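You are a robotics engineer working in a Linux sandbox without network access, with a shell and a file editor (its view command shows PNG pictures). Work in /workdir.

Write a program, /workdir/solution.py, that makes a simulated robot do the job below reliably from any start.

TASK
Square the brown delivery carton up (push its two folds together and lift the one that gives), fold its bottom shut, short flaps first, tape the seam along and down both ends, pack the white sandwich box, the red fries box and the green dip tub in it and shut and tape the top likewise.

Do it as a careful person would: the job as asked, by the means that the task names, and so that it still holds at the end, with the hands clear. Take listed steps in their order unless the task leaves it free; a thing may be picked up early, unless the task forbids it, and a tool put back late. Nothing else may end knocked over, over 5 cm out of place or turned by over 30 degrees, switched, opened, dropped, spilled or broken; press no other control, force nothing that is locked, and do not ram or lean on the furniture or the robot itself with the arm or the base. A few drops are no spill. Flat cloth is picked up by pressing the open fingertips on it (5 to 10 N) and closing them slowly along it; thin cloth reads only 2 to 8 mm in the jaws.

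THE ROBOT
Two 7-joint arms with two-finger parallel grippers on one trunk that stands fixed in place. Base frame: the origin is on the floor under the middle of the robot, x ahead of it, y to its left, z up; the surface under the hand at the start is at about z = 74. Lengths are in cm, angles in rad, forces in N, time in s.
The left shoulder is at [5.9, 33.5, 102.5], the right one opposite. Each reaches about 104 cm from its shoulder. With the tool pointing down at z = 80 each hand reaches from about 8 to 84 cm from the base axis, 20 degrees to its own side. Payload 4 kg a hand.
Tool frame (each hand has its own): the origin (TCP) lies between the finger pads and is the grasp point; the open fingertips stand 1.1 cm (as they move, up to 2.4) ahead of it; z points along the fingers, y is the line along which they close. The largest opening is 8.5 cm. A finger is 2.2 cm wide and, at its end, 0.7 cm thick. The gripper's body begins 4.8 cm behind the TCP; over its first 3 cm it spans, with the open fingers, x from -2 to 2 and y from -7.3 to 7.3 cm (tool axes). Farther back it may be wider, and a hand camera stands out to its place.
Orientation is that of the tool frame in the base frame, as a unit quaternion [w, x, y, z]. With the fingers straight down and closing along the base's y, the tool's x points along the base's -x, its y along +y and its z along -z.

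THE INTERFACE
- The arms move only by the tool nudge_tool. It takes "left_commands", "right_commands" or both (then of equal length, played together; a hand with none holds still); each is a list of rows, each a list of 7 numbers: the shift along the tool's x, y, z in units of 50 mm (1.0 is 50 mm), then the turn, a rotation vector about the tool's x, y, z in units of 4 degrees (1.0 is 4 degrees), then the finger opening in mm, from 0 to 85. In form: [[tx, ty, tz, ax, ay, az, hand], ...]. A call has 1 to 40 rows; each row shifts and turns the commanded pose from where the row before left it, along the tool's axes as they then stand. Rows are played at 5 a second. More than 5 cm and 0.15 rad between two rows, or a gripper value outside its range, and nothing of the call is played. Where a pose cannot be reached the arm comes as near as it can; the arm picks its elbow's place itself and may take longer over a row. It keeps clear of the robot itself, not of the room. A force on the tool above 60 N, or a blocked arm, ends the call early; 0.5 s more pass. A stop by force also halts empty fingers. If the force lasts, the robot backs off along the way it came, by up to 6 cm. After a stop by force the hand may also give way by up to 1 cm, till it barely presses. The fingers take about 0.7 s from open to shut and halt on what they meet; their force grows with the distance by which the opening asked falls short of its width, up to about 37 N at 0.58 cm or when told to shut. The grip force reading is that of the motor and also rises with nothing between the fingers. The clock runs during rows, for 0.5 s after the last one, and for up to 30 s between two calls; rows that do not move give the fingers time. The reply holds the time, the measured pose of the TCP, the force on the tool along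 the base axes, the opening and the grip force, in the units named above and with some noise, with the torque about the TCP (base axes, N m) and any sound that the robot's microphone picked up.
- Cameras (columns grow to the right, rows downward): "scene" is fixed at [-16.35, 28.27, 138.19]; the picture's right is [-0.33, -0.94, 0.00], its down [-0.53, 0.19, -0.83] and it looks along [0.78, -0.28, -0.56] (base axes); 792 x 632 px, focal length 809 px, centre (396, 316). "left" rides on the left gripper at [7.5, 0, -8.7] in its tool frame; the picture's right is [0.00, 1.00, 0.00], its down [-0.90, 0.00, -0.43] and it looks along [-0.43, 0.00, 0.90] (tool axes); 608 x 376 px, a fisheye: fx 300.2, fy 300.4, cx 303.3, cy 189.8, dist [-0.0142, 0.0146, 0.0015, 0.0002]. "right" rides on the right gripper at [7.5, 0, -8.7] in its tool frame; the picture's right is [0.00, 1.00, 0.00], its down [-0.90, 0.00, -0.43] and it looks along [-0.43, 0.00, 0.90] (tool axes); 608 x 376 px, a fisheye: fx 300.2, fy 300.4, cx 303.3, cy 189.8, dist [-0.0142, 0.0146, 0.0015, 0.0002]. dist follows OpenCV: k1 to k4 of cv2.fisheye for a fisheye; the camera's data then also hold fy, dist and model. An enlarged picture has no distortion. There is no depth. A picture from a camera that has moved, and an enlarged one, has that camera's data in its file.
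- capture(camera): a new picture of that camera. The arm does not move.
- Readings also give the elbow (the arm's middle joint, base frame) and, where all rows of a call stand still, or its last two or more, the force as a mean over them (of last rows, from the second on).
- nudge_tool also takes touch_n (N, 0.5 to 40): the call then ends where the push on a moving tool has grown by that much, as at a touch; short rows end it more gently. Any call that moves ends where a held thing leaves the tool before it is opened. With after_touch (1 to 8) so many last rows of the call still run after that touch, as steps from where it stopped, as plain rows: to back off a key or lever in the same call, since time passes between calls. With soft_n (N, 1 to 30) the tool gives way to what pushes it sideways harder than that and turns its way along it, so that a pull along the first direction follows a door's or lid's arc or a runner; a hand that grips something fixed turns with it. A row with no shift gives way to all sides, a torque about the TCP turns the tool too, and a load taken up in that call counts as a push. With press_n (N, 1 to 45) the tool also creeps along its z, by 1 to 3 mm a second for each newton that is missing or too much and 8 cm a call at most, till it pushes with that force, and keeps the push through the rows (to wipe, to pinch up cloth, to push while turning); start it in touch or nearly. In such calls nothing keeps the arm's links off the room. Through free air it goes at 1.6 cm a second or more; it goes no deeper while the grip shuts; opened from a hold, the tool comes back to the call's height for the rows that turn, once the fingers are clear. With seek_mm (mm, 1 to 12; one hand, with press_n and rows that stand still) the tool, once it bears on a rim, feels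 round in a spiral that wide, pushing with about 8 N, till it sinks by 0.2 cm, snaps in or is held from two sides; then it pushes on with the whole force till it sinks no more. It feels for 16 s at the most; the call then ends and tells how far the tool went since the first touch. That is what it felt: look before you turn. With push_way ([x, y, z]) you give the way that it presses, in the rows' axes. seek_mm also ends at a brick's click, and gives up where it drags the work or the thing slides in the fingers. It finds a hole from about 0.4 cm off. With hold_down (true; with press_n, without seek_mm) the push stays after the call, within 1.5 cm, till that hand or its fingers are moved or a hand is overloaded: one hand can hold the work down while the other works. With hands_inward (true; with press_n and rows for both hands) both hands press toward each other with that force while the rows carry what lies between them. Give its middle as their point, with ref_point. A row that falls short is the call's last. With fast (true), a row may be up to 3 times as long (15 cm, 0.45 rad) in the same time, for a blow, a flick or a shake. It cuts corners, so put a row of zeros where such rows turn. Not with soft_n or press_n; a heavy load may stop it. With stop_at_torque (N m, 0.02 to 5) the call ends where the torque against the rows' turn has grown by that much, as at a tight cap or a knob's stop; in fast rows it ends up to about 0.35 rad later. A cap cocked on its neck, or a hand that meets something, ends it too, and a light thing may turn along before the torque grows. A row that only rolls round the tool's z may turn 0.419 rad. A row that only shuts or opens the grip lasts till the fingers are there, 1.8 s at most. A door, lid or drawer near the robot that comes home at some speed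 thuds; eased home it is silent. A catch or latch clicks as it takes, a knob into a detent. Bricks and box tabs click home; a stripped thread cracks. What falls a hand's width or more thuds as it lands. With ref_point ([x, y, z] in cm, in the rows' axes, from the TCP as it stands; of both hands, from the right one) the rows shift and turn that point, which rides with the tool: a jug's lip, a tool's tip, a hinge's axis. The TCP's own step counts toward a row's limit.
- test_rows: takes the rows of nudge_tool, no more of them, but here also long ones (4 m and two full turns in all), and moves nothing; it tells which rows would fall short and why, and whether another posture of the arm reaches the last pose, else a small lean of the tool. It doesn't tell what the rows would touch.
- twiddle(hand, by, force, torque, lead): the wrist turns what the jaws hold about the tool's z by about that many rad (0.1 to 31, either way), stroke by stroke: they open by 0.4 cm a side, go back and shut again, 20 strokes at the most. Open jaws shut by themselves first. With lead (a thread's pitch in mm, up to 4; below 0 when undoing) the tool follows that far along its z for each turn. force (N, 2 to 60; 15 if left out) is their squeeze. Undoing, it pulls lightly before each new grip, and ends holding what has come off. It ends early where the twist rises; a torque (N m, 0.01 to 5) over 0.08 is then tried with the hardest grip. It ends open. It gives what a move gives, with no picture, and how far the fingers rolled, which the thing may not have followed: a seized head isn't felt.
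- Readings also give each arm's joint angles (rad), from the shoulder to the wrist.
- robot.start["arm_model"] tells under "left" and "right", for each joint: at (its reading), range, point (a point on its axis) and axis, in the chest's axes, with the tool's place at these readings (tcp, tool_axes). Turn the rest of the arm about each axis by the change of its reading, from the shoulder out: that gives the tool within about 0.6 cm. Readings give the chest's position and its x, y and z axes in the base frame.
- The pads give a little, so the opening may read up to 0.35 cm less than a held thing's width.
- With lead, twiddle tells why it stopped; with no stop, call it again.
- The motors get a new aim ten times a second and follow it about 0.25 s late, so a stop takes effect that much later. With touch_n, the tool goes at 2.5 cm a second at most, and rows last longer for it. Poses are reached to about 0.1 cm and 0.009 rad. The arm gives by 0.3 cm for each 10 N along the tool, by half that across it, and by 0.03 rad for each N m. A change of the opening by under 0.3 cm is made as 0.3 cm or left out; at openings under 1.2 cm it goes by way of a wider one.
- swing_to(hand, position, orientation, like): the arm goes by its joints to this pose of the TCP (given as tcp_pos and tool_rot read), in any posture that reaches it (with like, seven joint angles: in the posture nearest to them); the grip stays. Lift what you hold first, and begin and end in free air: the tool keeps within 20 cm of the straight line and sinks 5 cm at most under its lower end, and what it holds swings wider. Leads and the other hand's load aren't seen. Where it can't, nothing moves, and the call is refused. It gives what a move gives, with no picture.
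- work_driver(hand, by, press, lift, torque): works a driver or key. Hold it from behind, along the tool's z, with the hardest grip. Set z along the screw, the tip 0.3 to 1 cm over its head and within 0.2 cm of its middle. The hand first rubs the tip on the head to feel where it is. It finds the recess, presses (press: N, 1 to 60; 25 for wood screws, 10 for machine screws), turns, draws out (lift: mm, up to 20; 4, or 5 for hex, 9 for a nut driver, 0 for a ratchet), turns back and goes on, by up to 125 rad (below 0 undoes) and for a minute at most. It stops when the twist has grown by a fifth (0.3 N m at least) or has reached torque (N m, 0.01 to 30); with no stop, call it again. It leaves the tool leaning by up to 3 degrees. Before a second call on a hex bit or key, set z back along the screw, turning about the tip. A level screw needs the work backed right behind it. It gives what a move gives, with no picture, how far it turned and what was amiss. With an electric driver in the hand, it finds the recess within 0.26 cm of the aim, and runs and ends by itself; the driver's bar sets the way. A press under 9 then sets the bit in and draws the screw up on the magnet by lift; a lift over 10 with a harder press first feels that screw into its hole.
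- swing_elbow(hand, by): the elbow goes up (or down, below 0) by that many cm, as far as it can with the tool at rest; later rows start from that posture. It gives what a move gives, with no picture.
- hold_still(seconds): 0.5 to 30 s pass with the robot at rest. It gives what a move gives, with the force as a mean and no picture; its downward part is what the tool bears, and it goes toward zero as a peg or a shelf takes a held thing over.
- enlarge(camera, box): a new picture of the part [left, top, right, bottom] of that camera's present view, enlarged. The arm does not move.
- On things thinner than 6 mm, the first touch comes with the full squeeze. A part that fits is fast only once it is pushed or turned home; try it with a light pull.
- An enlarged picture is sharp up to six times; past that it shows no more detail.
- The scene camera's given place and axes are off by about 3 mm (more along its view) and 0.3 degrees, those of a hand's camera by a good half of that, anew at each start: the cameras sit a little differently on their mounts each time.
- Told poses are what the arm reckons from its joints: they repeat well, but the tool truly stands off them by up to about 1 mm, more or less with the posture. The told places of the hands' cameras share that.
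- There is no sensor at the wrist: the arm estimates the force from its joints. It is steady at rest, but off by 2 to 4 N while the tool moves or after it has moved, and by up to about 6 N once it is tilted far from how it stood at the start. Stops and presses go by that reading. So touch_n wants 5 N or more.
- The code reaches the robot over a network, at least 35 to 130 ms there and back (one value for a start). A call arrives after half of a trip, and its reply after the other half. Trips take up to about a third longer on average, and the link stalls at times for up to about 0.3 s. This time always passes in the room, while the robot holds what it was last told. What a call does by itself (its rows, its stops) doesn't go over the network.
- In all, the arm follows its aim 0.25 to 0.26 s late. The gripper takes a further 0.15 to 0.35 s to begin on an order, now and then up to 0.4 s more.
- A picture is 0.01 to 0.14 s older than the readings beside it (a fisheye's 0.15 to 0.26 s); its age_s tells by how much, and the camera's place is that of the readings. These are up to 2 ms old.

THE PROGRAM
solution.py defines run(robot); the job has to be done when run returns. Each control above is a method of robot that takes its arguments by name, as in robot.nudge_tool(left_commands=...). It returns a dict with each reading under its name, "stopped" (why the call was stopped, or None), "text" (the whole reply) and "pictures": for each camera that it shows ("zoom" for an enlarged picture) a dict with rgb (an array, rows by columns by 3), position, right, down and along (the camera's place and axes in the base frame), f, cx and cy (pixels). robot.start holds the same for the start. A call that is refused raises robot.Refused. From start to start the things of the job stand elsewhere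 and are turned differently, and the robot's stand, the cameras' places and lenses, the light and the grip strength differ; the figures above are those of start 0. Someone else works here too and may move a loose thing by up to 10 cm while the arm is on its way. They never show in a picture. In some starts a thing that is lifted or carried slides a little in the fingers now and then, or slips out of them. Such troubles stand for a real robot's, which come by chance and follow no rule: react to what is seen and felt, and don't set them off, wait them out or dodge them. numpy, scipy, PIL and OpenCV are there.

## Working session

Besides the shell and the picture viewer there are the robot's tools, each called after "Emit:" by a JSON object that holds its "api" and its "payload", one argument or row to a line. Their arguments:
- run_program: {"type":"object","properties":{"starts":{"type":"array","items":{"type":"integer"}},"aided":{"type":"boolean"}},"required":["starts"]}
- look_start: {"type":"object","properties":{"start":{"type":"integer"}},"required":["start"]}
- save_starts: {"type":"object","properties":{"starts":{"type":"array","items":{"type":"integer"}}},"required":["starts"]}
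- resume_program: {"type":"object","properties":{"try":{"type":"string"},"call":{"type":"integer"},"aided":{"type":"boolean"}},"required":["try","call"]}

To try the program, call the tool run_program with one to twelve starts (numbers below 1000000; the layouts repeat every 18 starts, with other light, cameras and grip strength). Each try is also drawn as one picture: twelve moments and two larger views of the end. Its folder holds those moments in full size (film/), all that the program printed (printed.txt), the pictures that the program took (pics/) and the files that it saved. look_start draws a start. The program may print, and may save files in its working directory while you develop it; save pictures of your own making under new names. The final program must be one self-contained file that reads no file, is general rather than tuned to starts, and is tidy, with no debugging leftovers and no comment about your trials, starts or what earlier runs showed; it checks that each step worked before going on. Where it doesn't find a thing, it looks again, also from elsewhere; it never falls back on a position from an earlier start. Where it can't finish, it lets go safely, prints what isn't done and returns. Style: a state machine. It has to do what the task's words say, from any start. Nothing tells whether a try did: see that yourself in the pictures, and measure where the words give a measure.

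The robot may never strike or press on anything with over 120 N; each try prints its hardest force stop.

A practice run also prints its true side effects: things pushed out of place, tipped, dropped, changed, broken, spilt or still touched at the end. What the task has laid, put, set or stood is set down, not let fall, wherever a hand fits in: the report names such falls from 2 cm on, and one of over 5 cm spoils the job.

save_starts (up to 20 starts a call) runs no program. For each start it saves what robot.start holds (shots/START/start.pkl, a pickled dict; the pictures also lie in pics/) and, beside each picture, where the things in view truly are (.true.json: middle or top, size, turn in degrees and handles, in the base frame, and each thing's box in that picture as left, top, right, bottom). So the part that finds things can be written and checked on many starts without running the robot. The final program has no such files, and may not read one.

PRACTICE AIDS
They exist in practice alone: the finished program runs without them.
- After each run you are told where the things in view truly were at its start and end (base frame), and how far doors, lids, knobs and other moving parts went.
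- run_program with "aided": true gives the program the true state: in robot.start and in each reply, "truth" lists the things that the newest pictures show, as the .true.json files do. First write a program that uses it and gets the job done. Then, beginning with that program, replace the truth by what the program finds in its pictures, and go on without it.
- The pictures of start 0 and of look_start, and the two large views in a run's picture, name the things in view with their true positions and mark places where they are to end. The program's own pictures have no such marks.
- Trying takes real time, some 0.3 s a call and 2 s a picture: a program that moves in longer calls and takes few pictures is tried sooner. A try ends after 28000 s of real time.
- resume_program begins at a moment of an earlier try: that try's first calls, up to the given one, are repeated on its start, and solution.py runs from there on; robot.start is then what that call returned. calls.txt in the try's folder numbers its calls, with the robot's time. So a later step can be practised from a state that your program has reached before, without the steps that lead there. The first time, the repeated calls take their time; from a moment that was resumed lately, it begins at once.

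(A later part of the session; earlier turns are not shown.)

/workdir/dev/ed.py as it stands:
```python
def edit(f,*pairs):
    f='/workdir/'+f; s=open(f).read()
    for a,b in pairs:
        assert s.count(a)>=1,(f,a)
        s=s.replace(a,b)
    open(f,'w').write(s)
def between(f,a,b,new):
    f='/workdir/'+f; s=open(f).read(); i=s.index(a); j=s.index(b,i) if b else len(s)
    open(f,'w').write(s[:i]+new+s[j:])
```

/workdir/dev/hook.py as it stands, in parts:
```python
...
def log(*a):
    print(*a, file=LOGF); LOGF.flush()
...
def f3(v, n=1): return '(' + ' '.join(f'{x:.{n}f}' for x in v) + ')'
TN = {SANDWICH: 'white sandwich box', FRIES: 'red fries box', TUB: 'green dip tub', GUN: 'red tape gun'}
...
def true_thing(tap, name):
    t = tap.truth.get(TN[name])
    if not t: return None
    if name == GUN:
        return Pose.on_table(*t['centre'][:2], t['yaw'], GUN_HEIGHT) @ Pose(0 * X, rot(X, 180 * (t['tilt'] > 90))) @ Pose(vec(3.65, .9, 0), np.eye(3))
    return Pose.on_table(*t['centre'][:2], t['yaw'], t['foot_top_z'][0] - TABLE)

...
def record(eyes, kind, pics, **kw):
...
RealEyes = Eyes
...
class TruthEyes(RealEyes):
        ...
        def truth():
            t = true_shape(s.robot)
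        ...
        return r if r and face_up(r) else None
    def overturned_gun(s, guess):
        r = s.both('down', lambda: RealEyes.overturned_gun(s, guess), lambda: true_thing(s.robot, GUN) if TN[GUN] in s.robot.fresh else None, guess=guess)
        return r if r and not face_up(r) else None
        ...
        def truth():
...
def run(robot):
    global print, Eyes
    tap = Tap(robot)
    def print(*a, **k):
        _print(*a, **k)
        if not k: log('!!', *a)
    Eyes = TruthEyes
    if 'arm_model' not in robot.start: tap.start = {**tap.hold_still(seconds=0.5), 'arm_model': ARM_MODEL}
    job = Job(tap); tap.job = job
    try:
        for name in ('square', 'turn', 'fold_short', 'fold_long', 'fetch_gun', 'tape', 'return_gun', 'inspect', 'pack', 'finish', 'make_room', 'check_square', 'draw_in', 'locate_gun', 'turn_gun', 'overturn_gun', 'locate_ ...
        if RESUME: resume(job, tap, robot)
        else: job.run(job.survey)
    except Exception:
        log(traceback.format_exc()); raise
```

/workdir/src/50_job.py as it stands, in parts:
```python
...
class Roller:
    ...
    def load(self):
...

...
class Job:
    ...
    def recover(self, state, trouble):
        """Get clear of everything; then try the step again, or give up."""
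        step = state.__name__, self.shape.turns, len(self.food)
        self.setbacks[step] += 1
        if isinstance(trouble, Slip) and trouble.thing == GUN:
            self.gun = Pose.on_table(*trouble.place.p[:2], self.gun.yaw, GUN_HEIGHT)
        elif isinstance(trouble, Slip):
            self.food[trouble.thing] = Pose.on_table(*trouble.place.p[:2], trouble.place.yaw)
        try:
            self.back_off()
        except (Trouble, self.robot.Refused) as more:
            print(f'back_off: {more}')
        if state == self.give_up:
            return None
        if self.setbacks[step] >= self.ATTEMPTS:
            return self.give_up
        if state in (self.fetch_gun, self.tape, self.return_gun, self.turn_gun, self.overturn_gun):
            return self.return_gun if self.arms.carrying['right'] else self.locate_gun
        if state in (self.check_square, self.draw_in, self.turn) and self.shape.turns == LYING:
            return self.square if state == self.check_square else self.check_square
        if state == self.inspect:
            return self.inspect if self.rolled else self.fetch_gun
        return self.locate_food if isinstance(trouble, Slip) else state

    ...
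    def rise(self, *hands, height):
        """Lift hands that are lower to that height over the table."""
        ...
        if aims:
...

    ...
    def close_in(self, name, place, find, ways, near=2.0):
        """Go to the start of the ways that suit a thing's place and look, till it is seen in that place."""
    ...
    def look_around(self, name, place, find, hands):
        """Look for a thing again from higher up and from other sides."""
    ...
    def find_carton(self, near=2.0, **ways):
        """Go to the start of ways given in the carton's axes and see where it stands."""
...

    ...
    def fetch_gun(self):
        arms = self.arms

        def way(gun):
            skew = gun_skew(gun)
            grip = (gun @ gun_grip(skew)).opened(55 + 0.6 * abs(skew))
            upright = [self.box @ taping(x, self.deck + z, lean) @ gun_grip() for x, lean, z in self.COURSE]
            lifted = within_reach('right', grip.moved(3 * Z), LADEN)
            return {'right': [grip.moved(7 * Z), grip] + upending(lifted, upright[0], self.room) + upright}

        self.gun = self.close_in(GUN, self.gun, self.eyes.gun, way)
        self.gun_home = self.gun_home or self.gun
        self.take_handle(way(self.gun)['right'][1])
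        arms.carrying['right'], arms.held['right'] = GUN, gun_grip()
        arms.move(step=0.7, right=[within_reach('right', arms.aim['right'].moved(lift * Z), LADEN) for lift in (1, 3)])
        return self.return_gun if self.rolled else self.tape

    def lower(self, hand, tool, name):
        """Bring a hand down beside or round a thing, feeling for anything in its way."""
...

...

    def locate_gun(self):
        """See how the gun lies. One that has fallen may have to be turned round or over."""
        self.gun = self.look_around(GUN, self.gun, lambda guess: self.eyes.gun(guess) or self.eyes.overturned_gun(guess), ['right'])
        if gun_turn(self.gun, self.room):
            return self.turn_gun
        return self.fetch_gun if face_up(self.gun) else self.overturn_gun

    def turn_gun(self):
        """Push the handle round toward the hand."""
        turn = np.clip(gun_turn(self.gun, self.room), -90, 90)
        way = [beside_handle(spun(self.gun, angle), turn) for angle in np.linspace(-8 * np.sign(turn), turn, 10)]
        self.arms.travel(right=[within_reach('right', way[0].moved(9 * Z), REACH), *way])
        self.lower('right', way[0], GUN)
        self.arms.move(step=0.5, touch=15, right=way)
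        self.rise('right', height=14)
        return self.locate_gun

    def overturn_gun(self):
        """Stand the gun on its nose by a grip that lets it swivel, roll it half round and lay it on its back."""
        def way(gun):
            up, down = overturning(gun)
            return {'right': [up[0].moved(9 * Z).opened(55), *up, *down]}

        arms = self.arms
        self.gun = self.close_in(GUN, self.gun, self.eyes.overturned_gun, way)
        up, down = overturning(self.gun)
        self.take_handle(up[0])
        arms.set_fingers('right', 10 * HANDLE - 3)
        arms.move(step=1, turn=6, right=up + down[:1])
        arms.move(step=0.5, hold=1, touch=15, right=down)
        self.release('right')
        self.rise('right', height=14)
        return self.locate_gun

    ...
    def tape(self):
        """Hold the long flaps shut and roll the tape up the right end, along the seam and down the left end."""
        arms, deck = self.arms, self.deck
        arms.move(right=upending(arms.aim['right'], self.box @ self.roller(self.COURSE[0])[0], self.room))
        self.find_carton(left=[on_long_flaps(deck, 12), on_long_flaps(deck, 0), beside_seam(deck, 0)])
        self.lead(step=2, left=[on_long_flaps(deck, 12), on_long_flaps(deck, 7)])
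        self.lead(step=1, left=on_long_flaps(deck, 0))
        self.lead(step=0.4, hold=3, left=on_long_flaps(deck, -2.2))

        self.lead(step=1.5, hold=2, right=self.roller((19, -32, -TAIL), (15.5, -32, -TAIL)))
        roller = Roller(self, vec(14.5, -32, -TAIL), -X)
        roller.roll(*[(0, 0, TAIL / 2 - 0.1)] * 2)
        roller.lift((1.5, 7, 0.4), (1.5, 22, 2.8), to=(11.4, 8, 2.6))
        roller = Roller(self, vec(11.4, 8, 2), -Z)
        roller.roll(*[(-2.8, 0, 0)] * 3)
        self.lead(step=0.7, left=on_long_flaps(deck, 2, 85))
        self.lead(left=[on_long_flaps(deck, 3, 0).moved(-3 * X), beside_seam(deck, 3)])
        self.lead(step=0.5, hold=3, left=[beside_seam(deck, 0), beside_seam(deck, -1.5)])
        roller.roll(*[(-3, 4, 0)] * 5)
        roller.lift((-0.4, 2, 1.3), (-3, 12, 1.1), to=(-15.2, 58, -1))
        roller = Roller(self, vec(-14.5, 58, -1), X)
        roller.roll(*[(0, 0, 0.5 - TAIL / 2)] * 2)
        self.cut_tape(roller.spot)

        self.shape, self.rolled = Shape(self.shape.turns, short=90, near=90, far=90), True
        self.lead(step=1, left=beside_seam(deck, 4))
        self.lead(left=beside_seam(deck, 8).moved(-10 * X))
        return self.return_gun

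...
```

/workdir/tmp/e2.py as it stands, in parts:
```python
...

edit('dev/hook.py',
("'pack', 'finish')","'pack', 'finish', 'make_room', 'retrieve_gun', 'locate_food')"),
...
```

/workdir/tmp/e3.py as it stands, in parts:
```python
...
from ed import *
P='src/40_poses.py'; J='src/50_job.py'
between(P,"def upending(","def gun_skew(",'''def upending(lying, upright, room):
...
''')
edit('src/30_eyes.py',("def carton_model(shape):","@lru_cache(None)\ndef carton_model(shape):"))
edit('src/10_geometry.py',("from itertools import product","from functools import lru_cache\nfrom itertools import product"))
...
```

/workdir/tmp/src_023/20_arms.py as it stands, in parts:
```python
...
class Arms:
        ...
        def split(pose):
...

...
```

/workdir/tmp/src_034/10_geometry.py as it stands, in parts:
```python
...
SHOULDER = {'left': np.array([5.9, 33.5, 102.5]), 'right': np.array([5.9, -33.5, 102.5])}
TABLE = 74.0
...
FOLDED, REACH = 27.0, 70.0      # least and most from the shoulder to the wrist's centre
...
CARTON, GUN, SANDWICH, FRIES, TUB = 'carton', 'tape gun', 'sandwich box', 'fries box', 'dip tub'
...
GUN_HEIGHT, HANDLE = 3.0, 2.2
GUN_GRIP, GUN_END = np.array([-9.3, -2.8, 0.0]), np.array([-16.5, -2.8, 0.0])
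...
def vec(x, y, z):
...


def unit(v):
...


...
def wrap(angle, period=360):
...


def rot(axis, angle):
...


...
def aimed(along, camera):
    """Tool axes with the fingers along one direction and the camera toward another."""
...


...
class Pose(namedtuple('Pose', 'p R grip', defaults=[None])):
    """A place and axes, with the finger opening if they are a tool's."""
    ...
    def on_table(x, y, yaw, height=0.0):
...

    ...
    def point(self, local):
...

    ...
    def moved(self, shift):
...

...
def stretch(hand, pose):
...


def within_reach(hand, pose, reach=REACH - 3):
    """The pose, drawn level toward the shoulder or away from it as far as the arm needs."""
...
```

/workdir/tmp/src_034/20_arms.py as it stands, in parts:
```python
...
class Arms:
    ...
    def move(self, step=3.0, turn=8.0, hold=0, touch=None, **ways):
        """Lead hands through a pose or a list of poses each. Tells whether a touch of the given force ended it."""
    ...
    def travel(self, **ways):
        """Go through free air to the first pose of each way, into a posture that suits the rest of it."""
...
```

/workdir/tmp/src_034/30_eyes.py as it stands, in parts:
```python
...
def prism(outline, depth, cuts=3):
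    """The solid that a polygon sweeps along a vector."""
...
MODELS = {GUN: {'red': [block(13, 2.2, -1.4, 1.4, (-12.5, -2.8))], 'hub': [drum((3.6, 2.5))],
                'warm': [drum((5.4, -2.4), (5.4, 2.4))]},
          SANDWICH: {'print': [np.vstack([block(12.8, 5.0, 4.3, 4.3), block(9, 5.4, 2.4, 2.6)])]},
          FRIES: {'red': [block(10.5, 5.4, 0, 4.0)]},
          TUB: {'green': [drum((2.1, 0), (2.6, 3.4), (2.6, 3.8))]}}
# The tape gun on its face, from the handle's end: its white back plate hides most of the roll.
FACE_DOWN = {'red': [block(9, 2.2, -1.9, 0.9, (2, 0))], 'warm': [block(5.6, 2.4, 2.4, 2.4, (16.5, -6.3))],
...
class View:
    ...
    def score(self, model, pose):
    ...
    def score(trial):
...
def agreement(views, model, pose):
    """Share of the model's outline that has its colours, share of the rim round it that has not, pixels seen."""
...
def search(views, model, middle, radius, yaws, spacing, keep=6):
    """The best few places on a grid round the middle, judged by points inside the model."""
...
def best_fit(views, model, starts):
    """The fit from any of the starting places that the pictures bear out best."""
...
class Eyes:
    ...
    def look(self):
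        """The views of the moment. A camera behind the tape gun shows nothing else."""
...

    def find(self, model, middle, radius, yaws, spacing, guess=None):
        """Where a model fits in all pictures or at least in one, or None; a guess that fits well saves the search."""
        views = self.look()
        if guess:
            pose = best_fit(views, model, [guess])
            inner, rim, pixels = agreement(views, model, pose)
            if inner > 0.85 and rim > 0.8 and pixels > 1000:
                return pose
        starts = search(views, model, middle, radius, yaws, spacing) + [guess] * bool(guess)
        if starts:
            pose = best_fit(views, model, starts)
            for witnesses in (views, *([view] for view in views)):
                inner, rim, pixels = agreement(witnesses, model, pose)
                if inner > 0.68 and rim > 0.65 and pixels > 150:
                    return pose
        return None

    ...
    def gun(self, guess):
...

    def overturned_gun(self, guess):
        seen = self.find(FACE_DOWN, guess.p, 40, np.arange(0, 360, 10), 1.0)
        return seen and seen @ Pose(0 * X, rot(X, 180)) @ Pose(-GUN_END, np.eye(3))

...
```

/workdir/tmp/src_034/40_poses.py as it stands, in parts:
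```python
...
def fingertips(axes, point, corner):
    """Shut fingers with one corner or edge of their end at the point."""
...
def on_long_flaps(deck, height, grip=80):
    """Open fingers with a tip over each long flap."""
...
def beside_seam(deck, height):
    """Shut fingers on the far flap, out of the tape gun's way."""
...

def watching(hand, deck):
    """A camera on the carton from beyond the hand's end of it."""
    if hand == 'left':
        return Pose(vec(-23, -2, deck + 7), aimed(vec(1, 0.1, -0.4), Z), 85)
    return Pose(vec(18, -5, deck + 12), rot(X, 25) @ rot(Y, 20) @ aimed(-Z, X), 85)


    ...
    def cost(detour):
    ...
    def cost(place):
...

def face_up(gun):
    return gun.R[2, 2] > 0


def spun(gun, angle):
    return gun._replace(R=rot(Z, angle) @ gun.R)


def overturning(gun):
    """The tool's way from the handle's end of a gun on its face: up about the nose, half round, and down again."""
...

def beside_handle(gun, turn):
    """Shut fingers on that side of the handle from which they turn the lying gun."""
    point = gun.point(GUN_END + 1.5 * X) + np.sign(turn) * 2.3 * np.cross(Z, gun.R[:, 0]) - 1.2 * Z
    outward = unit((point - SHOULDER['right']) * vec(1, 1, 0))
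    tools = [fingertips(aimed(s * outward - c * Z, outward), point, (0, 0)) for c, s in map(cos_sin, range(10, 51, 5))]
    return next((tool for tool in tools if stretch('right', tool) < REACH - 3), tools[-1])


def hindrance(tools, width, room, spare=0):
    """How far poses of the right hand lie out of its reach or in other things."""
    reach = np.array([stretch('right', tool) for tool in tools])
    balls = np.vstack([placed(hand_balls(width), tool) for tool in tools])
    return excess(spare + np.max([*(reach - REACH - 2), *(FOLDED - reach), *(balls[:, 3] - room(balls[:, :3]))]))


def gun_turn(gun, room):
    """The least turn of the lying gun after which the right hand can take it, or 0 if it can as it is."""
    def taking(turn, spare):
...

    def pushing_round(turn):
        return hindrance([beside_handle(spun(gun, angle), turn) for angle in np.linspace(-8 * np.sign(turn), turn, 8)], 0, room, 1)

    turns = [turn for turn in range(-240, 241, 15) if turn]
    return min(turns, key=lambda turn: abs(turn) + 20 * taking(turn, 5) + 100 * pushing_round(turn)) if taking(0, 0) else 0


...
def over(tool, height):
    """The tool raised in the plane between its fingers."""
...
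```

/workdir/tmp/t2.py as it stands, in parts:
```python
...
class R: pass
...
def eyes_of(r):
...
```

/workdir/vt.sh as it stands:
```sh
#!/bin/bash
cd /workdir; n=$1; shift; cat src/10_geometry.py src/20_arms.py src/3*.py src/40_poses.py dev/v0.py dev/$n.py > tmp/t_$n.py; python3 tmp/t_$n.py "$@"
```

View /workdir/tmp/m.png

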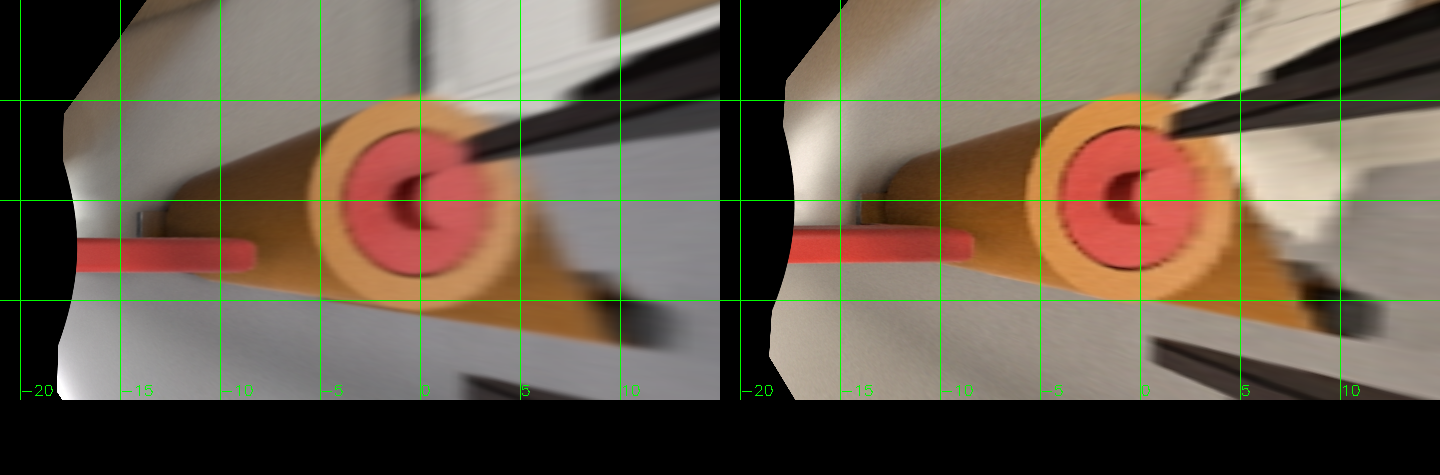

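```bash
cd /workdir && cat > dev/v26.py <<'E'
RIBBON=prism(np.array([vec(4.7,2.6,-2.4),vec(9.5,-6.6,-2.4),vec(10.5,-7.2,-2.4)]),4.8*Z)
def stance(down,h=5.4): return Pose(h*Z,rot(X,-90)@rot(Z,90-down))
ST={'up':Pose(3*Z,np.eye(3)),'A':stance(111.5),'C':stance(40),'B':stance(-96.4,5.97),'dn':Pose(2.5*Z,rot(X,180))}
BODY={'red':MODELS[GUN]['red'],'warm':MODELS[GUN]['warm']+[RIBBON]}
def posed(m,s): return {c:[s.point(x) for x in v] for c,v in m.items()}
fs=sys.argv[1:] or [f for f in sorted(glob.glob('runs/032_*/look_*_gun.pkl')+glob.glob('runs/032_*/look_*_down.pkl'))]
seen=set()
for f in fs:
    r=load(f); t=r['truth'].get('red tape gun')
    if not t or 'red tape gun' not in r['fresh'] or 'locate' not in r['where']: continue
    k=(f.split('/')[1],round(t['centre'][0]/3),round(t['centre'][1]/3),t['centre'][2])
    if k in seen: continue
    seen.add(k); e=eyes_of(r); views=e.look(); c=np.array(t['centre']); o=f"{f[9:-4]:22} z{c[2]:.1f} t{t['tilt']:3}"; t0=time.time()
    for n,s in ST.items():
        m=posed(BODY,s); mid=vec(c[0]-8,c[1]+9,TABLE)
        st=search(views,m,mid,30,np.arange(0,360,10),1.0)
        if not st: continue
        p=best_fit(views,m,st); a=agreement(views,m,p); sc=sum(v.score(m,p) for v in views)
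        err=np.linalg.norm((p@s).point(vec(-3.65,-.9,0))-c)
        o+=f' |{n} {sc:5.0f} {a[0]:.2f} {a[1]:.2f} e{err:.1f}'
    print(o,f'{time.time()-t0:.0f}s',flush=True)
E
timeout 560 ./vt.sh v26
```

```text
start0/look_0097_gun   z76.9 t  0 |up  5627 0.71 0.99 e0.1 |A  4644 0.73 0.98 e2.1 |C  2282 0.34 0.92 e6.9 |B  4211 0.68 1.00 e2.3 |dn  4333 0.39 0.87 e0.5 5s
start0/look_0128_gun   z76.9 t  0 |up  5607 0.66 0.94 e0.4 |A  3355 0.63 0.94 e2.2 |C  2510 0.37 0.83 e6.6 |B  4216 0.66 0.98 e2.0 |dn  4611 0.54 0.87 e0.7 7s
start0/look_0145_gun   z78.9 t 90 |up  4332 0.55 0.93 e2.9 |A  4945 0.77 0.95 e0.6 |C  2315 0.32 0.99 e6.3 |B  3650 0.66 0.89 e1.2 |dn  3958 0.60 0.87 e3.3 6s
start1/look_0066_gun   z82.7 t 90 |up  6884 0.72 0.74 e6.9 |A  7472 0.73 0.68 e5.4 |C  9365 0.75 0.97 e0.4 |B  6894 0.63 0.70 e5.7 |dn  5298 0.45 0.74 e7.0 7s
start1/look_0084_gun   z78.9 t 90 |up  6588 0.80 0.89 e2.0 |A  9311 0.91 0.94 e0.3 |C  5186 0.38 0.90 e4.6 |B  7584 0.81 0.86 e0.4 |dn  5460 0.75 0.81 e2.9 7s
start11/look_0061_gun  z82.7 t 90 |up  5445 0.66 0.67 e6.2 |A  5737 0.64 0.71 e4.5 |C  9578 0.76 0.94 e0.3 |B  5191 0.65 0.70 e5.0 |dn  3845 0.59 0.71 e6.6 7s
start11/look_0090_gun  z78.1 t 90 |up  3804 0.57 0.96 e1.1 |A  6289 0.63 0.90 e1.4 |C  1065 0.25 0.97 e5.3 |B  5144 0.61 0.91 e0.6 |dn  3639 0.53 0.89 e1.7 6s
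start12/look_0076_gun  z76.9 t  0 |up 10488 0.89 0.90 e0.3 |A  7991 0.84 0.86 e2.7 |C  2019 0.26 0.94 e6.0 |B  6879 0.72 0.95 e1.9 |dn  9553 0.78 0.75 e0.4 7s
start12/look_0088_gun  z76.9 t  0 |up 10287 0.71 1.00 e0.2 |A  5190 0.64 0.89 e4.4 |C  6067 0.48 0.87 e6.0 |B  2241 0.68 0.99 e17.6 |dn  1985 0.72 0.98 e18.7 7s
start12/look_0108_gun  z76.9 t  0 |up 10601 0.87 0.97 e0.5 |A  8384 0.82 0.93 e2.6 |C  6525 0.57 0.85 e7.2 |B  7635 0.77 0.87 e2.2 |dn  9062 0.67 0.80 e0.4 7s
start12/look_0117_gun  z76.9 t  0 |up 10034 0.67 1.00 e0.2 |A  5072 0.51 0.91 e4.7 |C  6031 0.42 0.82 e5.9 |B  6403 0.55 0.91 e3.0 |dn    38 0.47 0.80 e11.9 6s
start12/look_0136_gun  z78.9 t 90 |up  4143 0.69 0.94 e2.6 |A  6486 0.92 0.95 e0.7 |C   724 0.53 0.86 e5.5 |B  3925 0.73 0.90 e1.9 |dn  3647 0.63 0.86 e2.9 6s
start14/look_0083_gun  z76.9 t  0 |up  6077 0.69 1.00 e0.1 |A  3754 0.67 0.99 e2.0 |C  2515 0.30 0.84 e7.0 |B  4395 0.59 0.98 e1.8 |dn   855 0.54 1.00 e17.5 6s
start14/look_0110_gun  z78.9 t 90 |up  4122 0.70 0.94 e2.5 |A  5351 0.88 0.93 e0.1 |C  1170 0.56 0.90 e5.6 |B  4362 0.73 0.89 e2.0 |dn  3809 0.64 0.86 e2.9 7s
start4/look_0061_gun   z82.7 t 90 |up  4219 0.45 0.75 e6.1 |A  9229 0.22 0.87 e14.4 |C  8232 0.75 0.98 e0.4 |B  5482 0.53 0.76 e5.5 |dn  5879 0.53 0.74 e7.6 7s
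start5/look_0079_gun   z82.7 t 90 |up  5247 0.59 0.68 e6.2 |A  6326 0.52 0.73 e5.2 |C  9074 0.78 0.95 e0.1 |B  4861 0.53 0.74 e4.8 |dn  3391 0.47 0.74 e7.0 9s
start5/look_0097_gun   z78.1 t 90 |up  3042 0.58 0.93 e1.2 |A  5400 0.61 0.91 e1.1 |C   465 0.25 0.96 e5.2 |B  4632 0.64 0.92 e0.6 |dn  2800 0.55 0.86 e1.6 7s
start5/look_0122_gun   z78.1 t 90 |up  3003 0.62 0.93 e1.2 |A  5209 0.60 0.91 e1.0 |C   386 0.26 0.97 e5.0 |B  4566 0.67 0.92 e0.6 |dn  2585 0.55 0.85 e1.6 6s
start7/look_0082_down  z76.7 t176 |up -2705 0.00 1.00 e15.0 |A  -176 0.48 1.00 e2.3 |C  -740 0.38 0.96 e8.8 |B  -739 0.32 0.95 e7.0 |dn -1997 0.00 1.00 e6.6 6s
start8/look_0061_gun   z78.9 t 90 |up  1422 0.60 0.95 e2.1 |A  5920 0.81 0.97 e0.7 |C  2290 0.38 1.00 e4.2 |B  3421 0.66 0.94 e3.7 |dn  1982 0.59 0.87 e3.5 6s
start8/look_0095_gun   z78.9 t 90 |up  3246 0.71 0.97 e2.9 |A  6748 0.85 0.97 e1.3 |C   227 0.51 0.92 e6.6 |B  4769 0.75 0.91 e1.0 |dn  3271 0.65 0.87 e3.2 8s
start9/look_0068_gun   z82.7 t 90 |up  6394 0.71 0.64 e6.4 |A  7838 0.68 0.68 e4.0 |C  9422 0.71 0.98 e0.1 |B  8047 0.66 0.64 e4.7 |dn  6495 0.63 0.66 e7.2 6s
start9/look_0087_gun   z78.9 t 90 |up  4411 0.64 0.95 e2.2 |A  6489 0.74 1.00 e0.2 |C  4693 0.40 0.99 e4.0 |B  5986 0.63 1.00 e0.9 |dn  4700 0.61 0.95 e2.4 6s
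start9/look_0095_gun   z78.9 t 90 |up  5731 0.53 0.95 e2.1 |A  7525 0.66 0.99 e0.6 |C  5279 0.38 0.98 e4.0 |B  6635 0.56 0.93 e0.5 |dn  4807 0.50 0.90 e2.6 8s
```

```bash
cd /workdir && python3 - <<'P'
import sys; sys.path.insert(0,'dev')
from ed import *
edit('src/30_eyes.py',('''# The tape gun on its face, from''','''# The tape gun with its loose tape, and how it may come to rest: on its back, or on edge in one of three ways.
FALLEN = {'red': MODELS[GUN]['red'],
          'warm': MODELS[GUN]['warm'] + [prism(np.array([vec(4.7, 2.6, -2.4), vec(9.5, -6.6, -2.4), vec(10.5, -7.2, -2.4)]), 4.8 * Z)]}
STANCES = [Pose(GUN_HEIGHT * Z, np.eye(3)),
           *(Pose(height * Z, rot(X, -90) @ rot(Z, pitch)) for height, pitch in ((5.4, -21.5), (5.4, 50), (6, 186.4)))]
# The tape gun on its face, from'''),
('def find(self, model, middle, radius, yaws, spacing, guess=None):','def find(self, model, middle, radius, yaws, spacing, guess=None, least=0.68):'),
('if inner > 0.68 and rim > 0.65 and pixels > 150:','if inner > least and rim > 0.65 and pixels > 150:'),
('''    def overturned_gun(self, guess):
''','''    def fallen_gun(self, guess):
        """The gun in the stance that fits best, or else on its face."""
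        best, seen = 0, None
        for stance in STANCES:
            model = {colour: [stance.point(solid) for solid in solids] for colour, solids in FALLEN.items()}
            place = self.find(model, vec(*guess.p[:2], TABLE), 40, np.arange(0, 360, 10), 1.0, least=0.55)
            score = sum(view.score(model, place) for view in self.look()) if place else 0
            if score > best:
                best, seen = score, place @ stance
        return seen or self.overturned_gun(guess)

    def overturned_gun(self, guess):
'''))
between('src/40_poses.py','def face_up(gun):','def spun','''def face_up(gun):
    return gun.R[2, 2] > 0.5


def on_edge(gun):
    return abs(gun.R[2, 2]) < 0.5


''')
between('src/40_poses.py','def beside_handle(gun, turn):','def hindrance','''def poke(point, bias=0 * X):
    """Shut right fingers with their tip at the point, leaning toward the shoulder as far as the arm's reach needs."""
    outward = unit(unit((point - SHOULDER['right']) * vec(1, 1, 0)) + bias)
    tools = [fingertips(aimed(s * outward - c * Z, outward), point, (0, 0)) for c, s in map(cos_sin, range(10, 51, 5))]
    return next((tool for tool in tools if stretch('right', tool) < REACH - 3), tools[-1])


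def toppling(gun):
    """The fingertip's way that tips a gun that stands on edge onto its back."""
    face = gun.R[:, 2]
    return [poke(gun.p + 3.5 * Z + gap * face, -0.5 * face) for gap in (6.5, 3, 0, -3.5)]


def turning(gun, turn):
    """The fingertip's way that pushes the lying gun round, as far out on the handle as the arm reaches."""
    side = np.sign(turn)
    for lever in (15, 12, 9):
        places = [spun(gun, angle) for angle in np.linspace(-side * 300 / lever, turn, 10)]
        way = [poke(place.point(vec(-lever, GUN_END[1], 0)) + 2.3 * side * np.cross(Z, place.R[:, 0]) - 0.4 * Z) for place in places]
        if max(stretch('right', tool) for tool in way) < REACH:
            break
    return way


''')
edit('src/40_poses.py',('''    def pushing_round(turn):
        return hindrance([beside_handle(spun(gun, angle), turn) for angle in np.linspace(-8 * np.sign(turn), turn, 8)], 0, room, 1)

    turns = [turn for turn in range(-240, 241, 15) if turn]
    return min(turns, key=lambda turn: abs(turn) + 20 * taking(turn, 5) + 100 * pushing_round(turn)) if taking(0, 0) else 0
''','''    def cost(turn):
        return abs(turn) + 20 * taking(turn, 5) + 100 * hindrance(turning(gun, turn), 0, room, 1)

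    return min((turn for turn in range(-240, 241, 15) if turn), key=cost) if taking(0, 0) else 0
'''))
between('src/50_job.py','    def locate_gun(self):','    def overturn_gun','''    def locate_gun(self):
        """See how the gun lies. One that has fallen may have to be tipped over, turned round or turned over."""
        self.gun = self.look_around(GUN, self.gun, self.eyes.fallen_gun, ['right'])
        if on_edge(self.gun) or gun_turn(self.gun, self.room):
            return self.push_gun
        return self.fetch_gun if face_up(self.gun) else self.overturn_gun

    def push_gun(self):
        """Tip the gun onto its back, or push its handle round toward the hand."""
        way = toppling(self.gun) if on_edge(self.gun) else turning(self.gun, np.clip(gun_turn(self.gun, self.room), -90, 90))
        self.arms.travel(right=[within_reach('right', way[0].moved(9 * Z), REACH), *way])
        self.lower('right', way[0], GUN)
        self.arms.move(step=0.5, hold=2, touch=15, right=way)
        self.rise('right', height=18)
        return self.locate_gun

''')
edit('src/50_job.py',('self.turn_gun, self.overturn_gun)','self.push_gun, self.overturn_gun)'),('55 + 0.6 * abs(skew)','55 + 0.4 * abs(skew)'),
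('''        self.gun = self.close_in(GUN, self.gun, self.eyes.gun, way)
''','''        if not self.rolled:
            arms.travel(left=[self.box @ pose for pose in holding(self.deck)])
        self.gun = self.close_in(GUN, self.gun, self.eyes.gun, way)
'''),('self.find_carton(left=[on_long_flaps(deck, 12), on_long_flaps(deck, 0), beside_seam(deck, 0)])','self.find_carton(left=holding(deck))'))
edit('src/40_poses.py',('''def watching(hand, deck):''','''def holding(deck):
    """The left hand's way while the tape is laid, in short."""
    return [on_long_flaps(deck, 12), on_long_flaps(deck, 0), beside_seam(deck, 0)]


def watching(hand, deck):'''))
edit('dev/hook.py',("'turn_gun', ","'push_gun', "),
("        return Pose.on_table(*t['centre'][:2], t['yaw'], GUN_HEIGHT) @ Pose(0 * X, rot(X, 180 * (t['tilt'] > 90))) @ Pose(vec(3.65, .9, 0), np.eye(3))",
 "        if 45 < t['tilt'] < 135: return None\n        return Pose.on_table(*t['centre'][:2], t['yaw'], GUN_HEIGHT) @ Pose(0 * X, rot(X, 180 * (t['tilt'] > 90))) @ Pose(vec(3.65, .9, 0), np.eye(3))"),
("    def overturned_gun(s, guess):","""    def fallen_gun(s, guess):
        r = RealEyes.fallen_gun(s, guess); record(s, 'fallen', {c: s.robot.pics[c] for c in s.views}, guess=guess); t = s.robot.truth.get(TN[GUN])
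        log('   see fallen', r and f"{f3(r.point(vec(-3.65, -.9, 0)))} {r.yaw:.0f} face {f3(r.R[:, 2])}", t and f"true {t['centre']} {t['yaw']} tilt {t['tilt']} {TN[GUN] in s.robot.fresh}")
        return r
    def overturned_gun(s, guess):"""))
P
cat > dev/v27.py <<'E'
seen=set()
for f in sorted(glob.glob('runs/032_*/look_*_gun.pkl')+glob.glob('runs/032_*/look_*_down.pkl'))[::-1]:
    r=load(f); t=r['truth'].get('red tape gun')
    if not t or 'red tape gun' not in r['fresh'] or 'locate' not in r['where']: continue
    k=(f.split('/')[1],round(t['centre'][0]/3),round(t['centre'][1]/3),t['centre'][2])
    if k in seen: continue
    seen.add(k); e=eyes_of(r); c=np.array(t['centre']); t0=time.time(); g=e.fallen_gun(r['guess'])
    print(f"{f[9:-4]:22} z{c[2]:.1f} t{t['tilt']:3}", g and f"{(g.point(vec(-3.65,-.9,0))-c).round(1)} {wrap(g.yaw-t['yaw']):.0f} {g.R[:,2].round(1)}", g and on_edge(g) and [round(stretch('right',p)) for p in toppling(g)], f'{time.time()-t0:.0f}s',flush=True)
E
(./dry.sh 0 12 7 > tmp/d1.txt 2>&1 &); timeout 560 ./vt.sh v27; cut -c1-300 tmp/d1.txt
```

```text
start9/look_0138_gun   z78.9 t 90 [ 0.3  0.2 -0. ] -1 [-1.   0.2  0. ] [51, 54, 57, 61] 6s
start9/look_0087_gun   z78.9 t 90 [-0.   0.1 -0. ] 1 [-0.9 -0.5  0. ] [53, 55, 58, 61] 5s
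start9/look_0068_gun   z82.7 t 90 [-0.2 -0.   0.1] -1 [-0.8 -0.7  0. ] [54, 56, 58, 61] 7s
start8/look_0095_gun   z78.9 t 90 [-0.8  1.1 -0. ] -0 [-0.6 -0.8  0. ] [67, 65, 66, 65] 6s
start8/look_0084_gun   z78.9 t 90 [-0.6  0.9 -0. ] -0 [-0.6 -0.8  0. ] [67, 65, 66, 65] 5s
start7/look_0104_gun   z76.7 t176 [-0.   1.1  0.3] -2 [ 0.  0. -1.] False 7s
start5/look_0122_gun   z78.1 t 90 [-0.3 -0.5  0.8] -3 [-1.   0.2  0. ] [62, 65, 65, 66] 5s
start5/look_0111_gun   z78.1 t 90 [-32.   47.4   4.7] -101 [0.3 1.  0. ] [52, 49, 47, 44] 6s
start5/look_0079_gun   z82.7 t 90 [-0.1 -0.   0.1] -0 [-1.  -0.2  0. ] [58, 62, 65, 65] 6s
start4/look_0061_gun   z82.7 t 90 [-0.3 -0.1  0.1] -1 [-1.   0.1  0. ] [59, 63, 66, 66] 7s
start14/look_0143_gun  z78.9 t 90 [ 0.1  0.1 -0. ] 0 [-0.8 -0.6  0. ] [64, 66, 65, 65] 5s
start14/look_0083_gun  z76.9 t  0 [ 0.2 -0.1  0.1] -0 [0. 0. 1.] False 4s
start12/look_0170_gun  z78.9 t 90 [ 0.1  0.7 -0. ] -1 [-1.  -0.2  0. ] [66, 66, 66, 66] 5s
start12/look_0117_gun  z76.9 t  0 [-0.   0.   0.1] -1 [0. 0. 1.] False 5s
start12/look_0108_gun  z76.9 t  0 [-0.2 -0.4  0.1] -1 [0. 0. 1.] False 5s
start12/look_0088_gun  z76.9 t  0 [-0.  -0.1  0.1] -0 [0. 0. 1.] False 6s
start12/look_0076_gun  z76.9 t  0 [-0.  -0.3  0.1] -0 [0. 0. 1.] False 6s
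start11/look_0250_gun  z78.1 t 90 [-0.2 -1.   0.8] -5 [-1. -0.  0.] [62, 66, 66, 66] 7s
start11/look_0061_gun  z82.7 t 90 [ 0.  -0.2  0.1] -0 [-1. -0.  0.] [61, 64, 67, 65] 6s
start1/look_0112_gun   z78.9 t 90 [-0.   0.3 -0. ] -1 [-1.  0.  0.] [57, 60, 63, 66] 6s
start1/look_0066_gun   z82.7 t 90 [-0.3 -0.3  0.1] -1 [-1.  0.  0.] [53, 57, 60, 63] 5s
start0/look_0169_gun   z78.9 t 90 [ 0.   0.9 -0. ] -2 [-0.9 -0.4  0. ] [66, 66, 66, 66] 7s
start0/look_0128_gun   z76.9 t  0 [0.  0.4 0.1] -0 [0. 0. 1.] False 8s
start0/look_0119_gun   z76.9 t  0 [0.  0.2 0.1] -2 [0. 0. 1.] False 6s
== 0  up [38. -5. 12.] -2.2 up [38. -8. 12.] -2.2The carton is packed and taped.
  713s swings 32 102s cpu 21 fold_long l lim 0.1; set_down<return_gun r risk 54.8
== 12  up [37. -7. 12.] 2.0 up [36. -9. 12.] 1.7The carton is packed and taped.
  777s swings 37 132s cpu 17 square l strain 1.1; square l sing 0.2; watch<check_square l swingrisk 2.2; fold_long l lim 0.1; fetch_gun r strain 0.2; tape r sing 0.2; return_gun r sing 0.2; set_down<return_gun r risk 54.8
== 7  up [ 43. -21.  12.] 1.3 up [ 39. -19.  12.] 0.9The carton is packed and taped.
  827s swings 42 151s cpu 21 square l strain 0.2; square l sing 0.1; watch<check_square l swingrisk 1.7; fetch_gun r strain 0.1; tape r sing 0.2; return_gun r sing 0.1; set_down<return_gun r risk 54.8
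```

```bash
cd /workdir && wc -l src/* && ls dev tmp | head -100
```

```text
  163 src/10_geometry.py
  313 src/20_arms.py
  317 src/30_eyes.py
  400 src/40_poses.py
  622 src/50_job.py
 1815 total
dev:
dry.py
dry2.py
ed.py
edges.json
exp1.py
exp10.py
exp11.py
exp12.py
exp13.py
exp14.py
exp15.py
exp16.py
exp17.py
exp2.py
exp3.py
exp4.py
exp5.py
exp6.py
exp7.py
exp8.py
exp9.py
hook.py
k1.py
k10.py
k2.py
k3.py
k4.py
k5.py
k6.py
k7.py
k8.py
k9.py
layouts.json
lib.py
p1.py
util.py
v0.py
v1.py
v10.py
v11.py
v12.py
v13.py
v14.py
v15.py
v16.py
v17.py
v18.py
v19.py
v1b.py
v2.py
v20.py
v21.py
v22.py
v23.py
v24.py
v25.py
v26.py
v27.py
v3.py
v4.py
v5.py
v6.py
v7.py
v8.py
v9.py
x1.py
x2.py

tmp:
a.txt
all0.png
all1.png
all2.png
b.txt
d1.txt
d2.txt
e.py
e1.py
e2.py
e3.py
guns.json
lay.py
m.png
m2.png
src_023
src_028
src_029
src_031
src_034
t.py
t2.py
t_v1.py
t_v10.py
t_v11.py
t_v12.py
t_v13.py
t_v14.py
t_v15.py
t_v16.py
```

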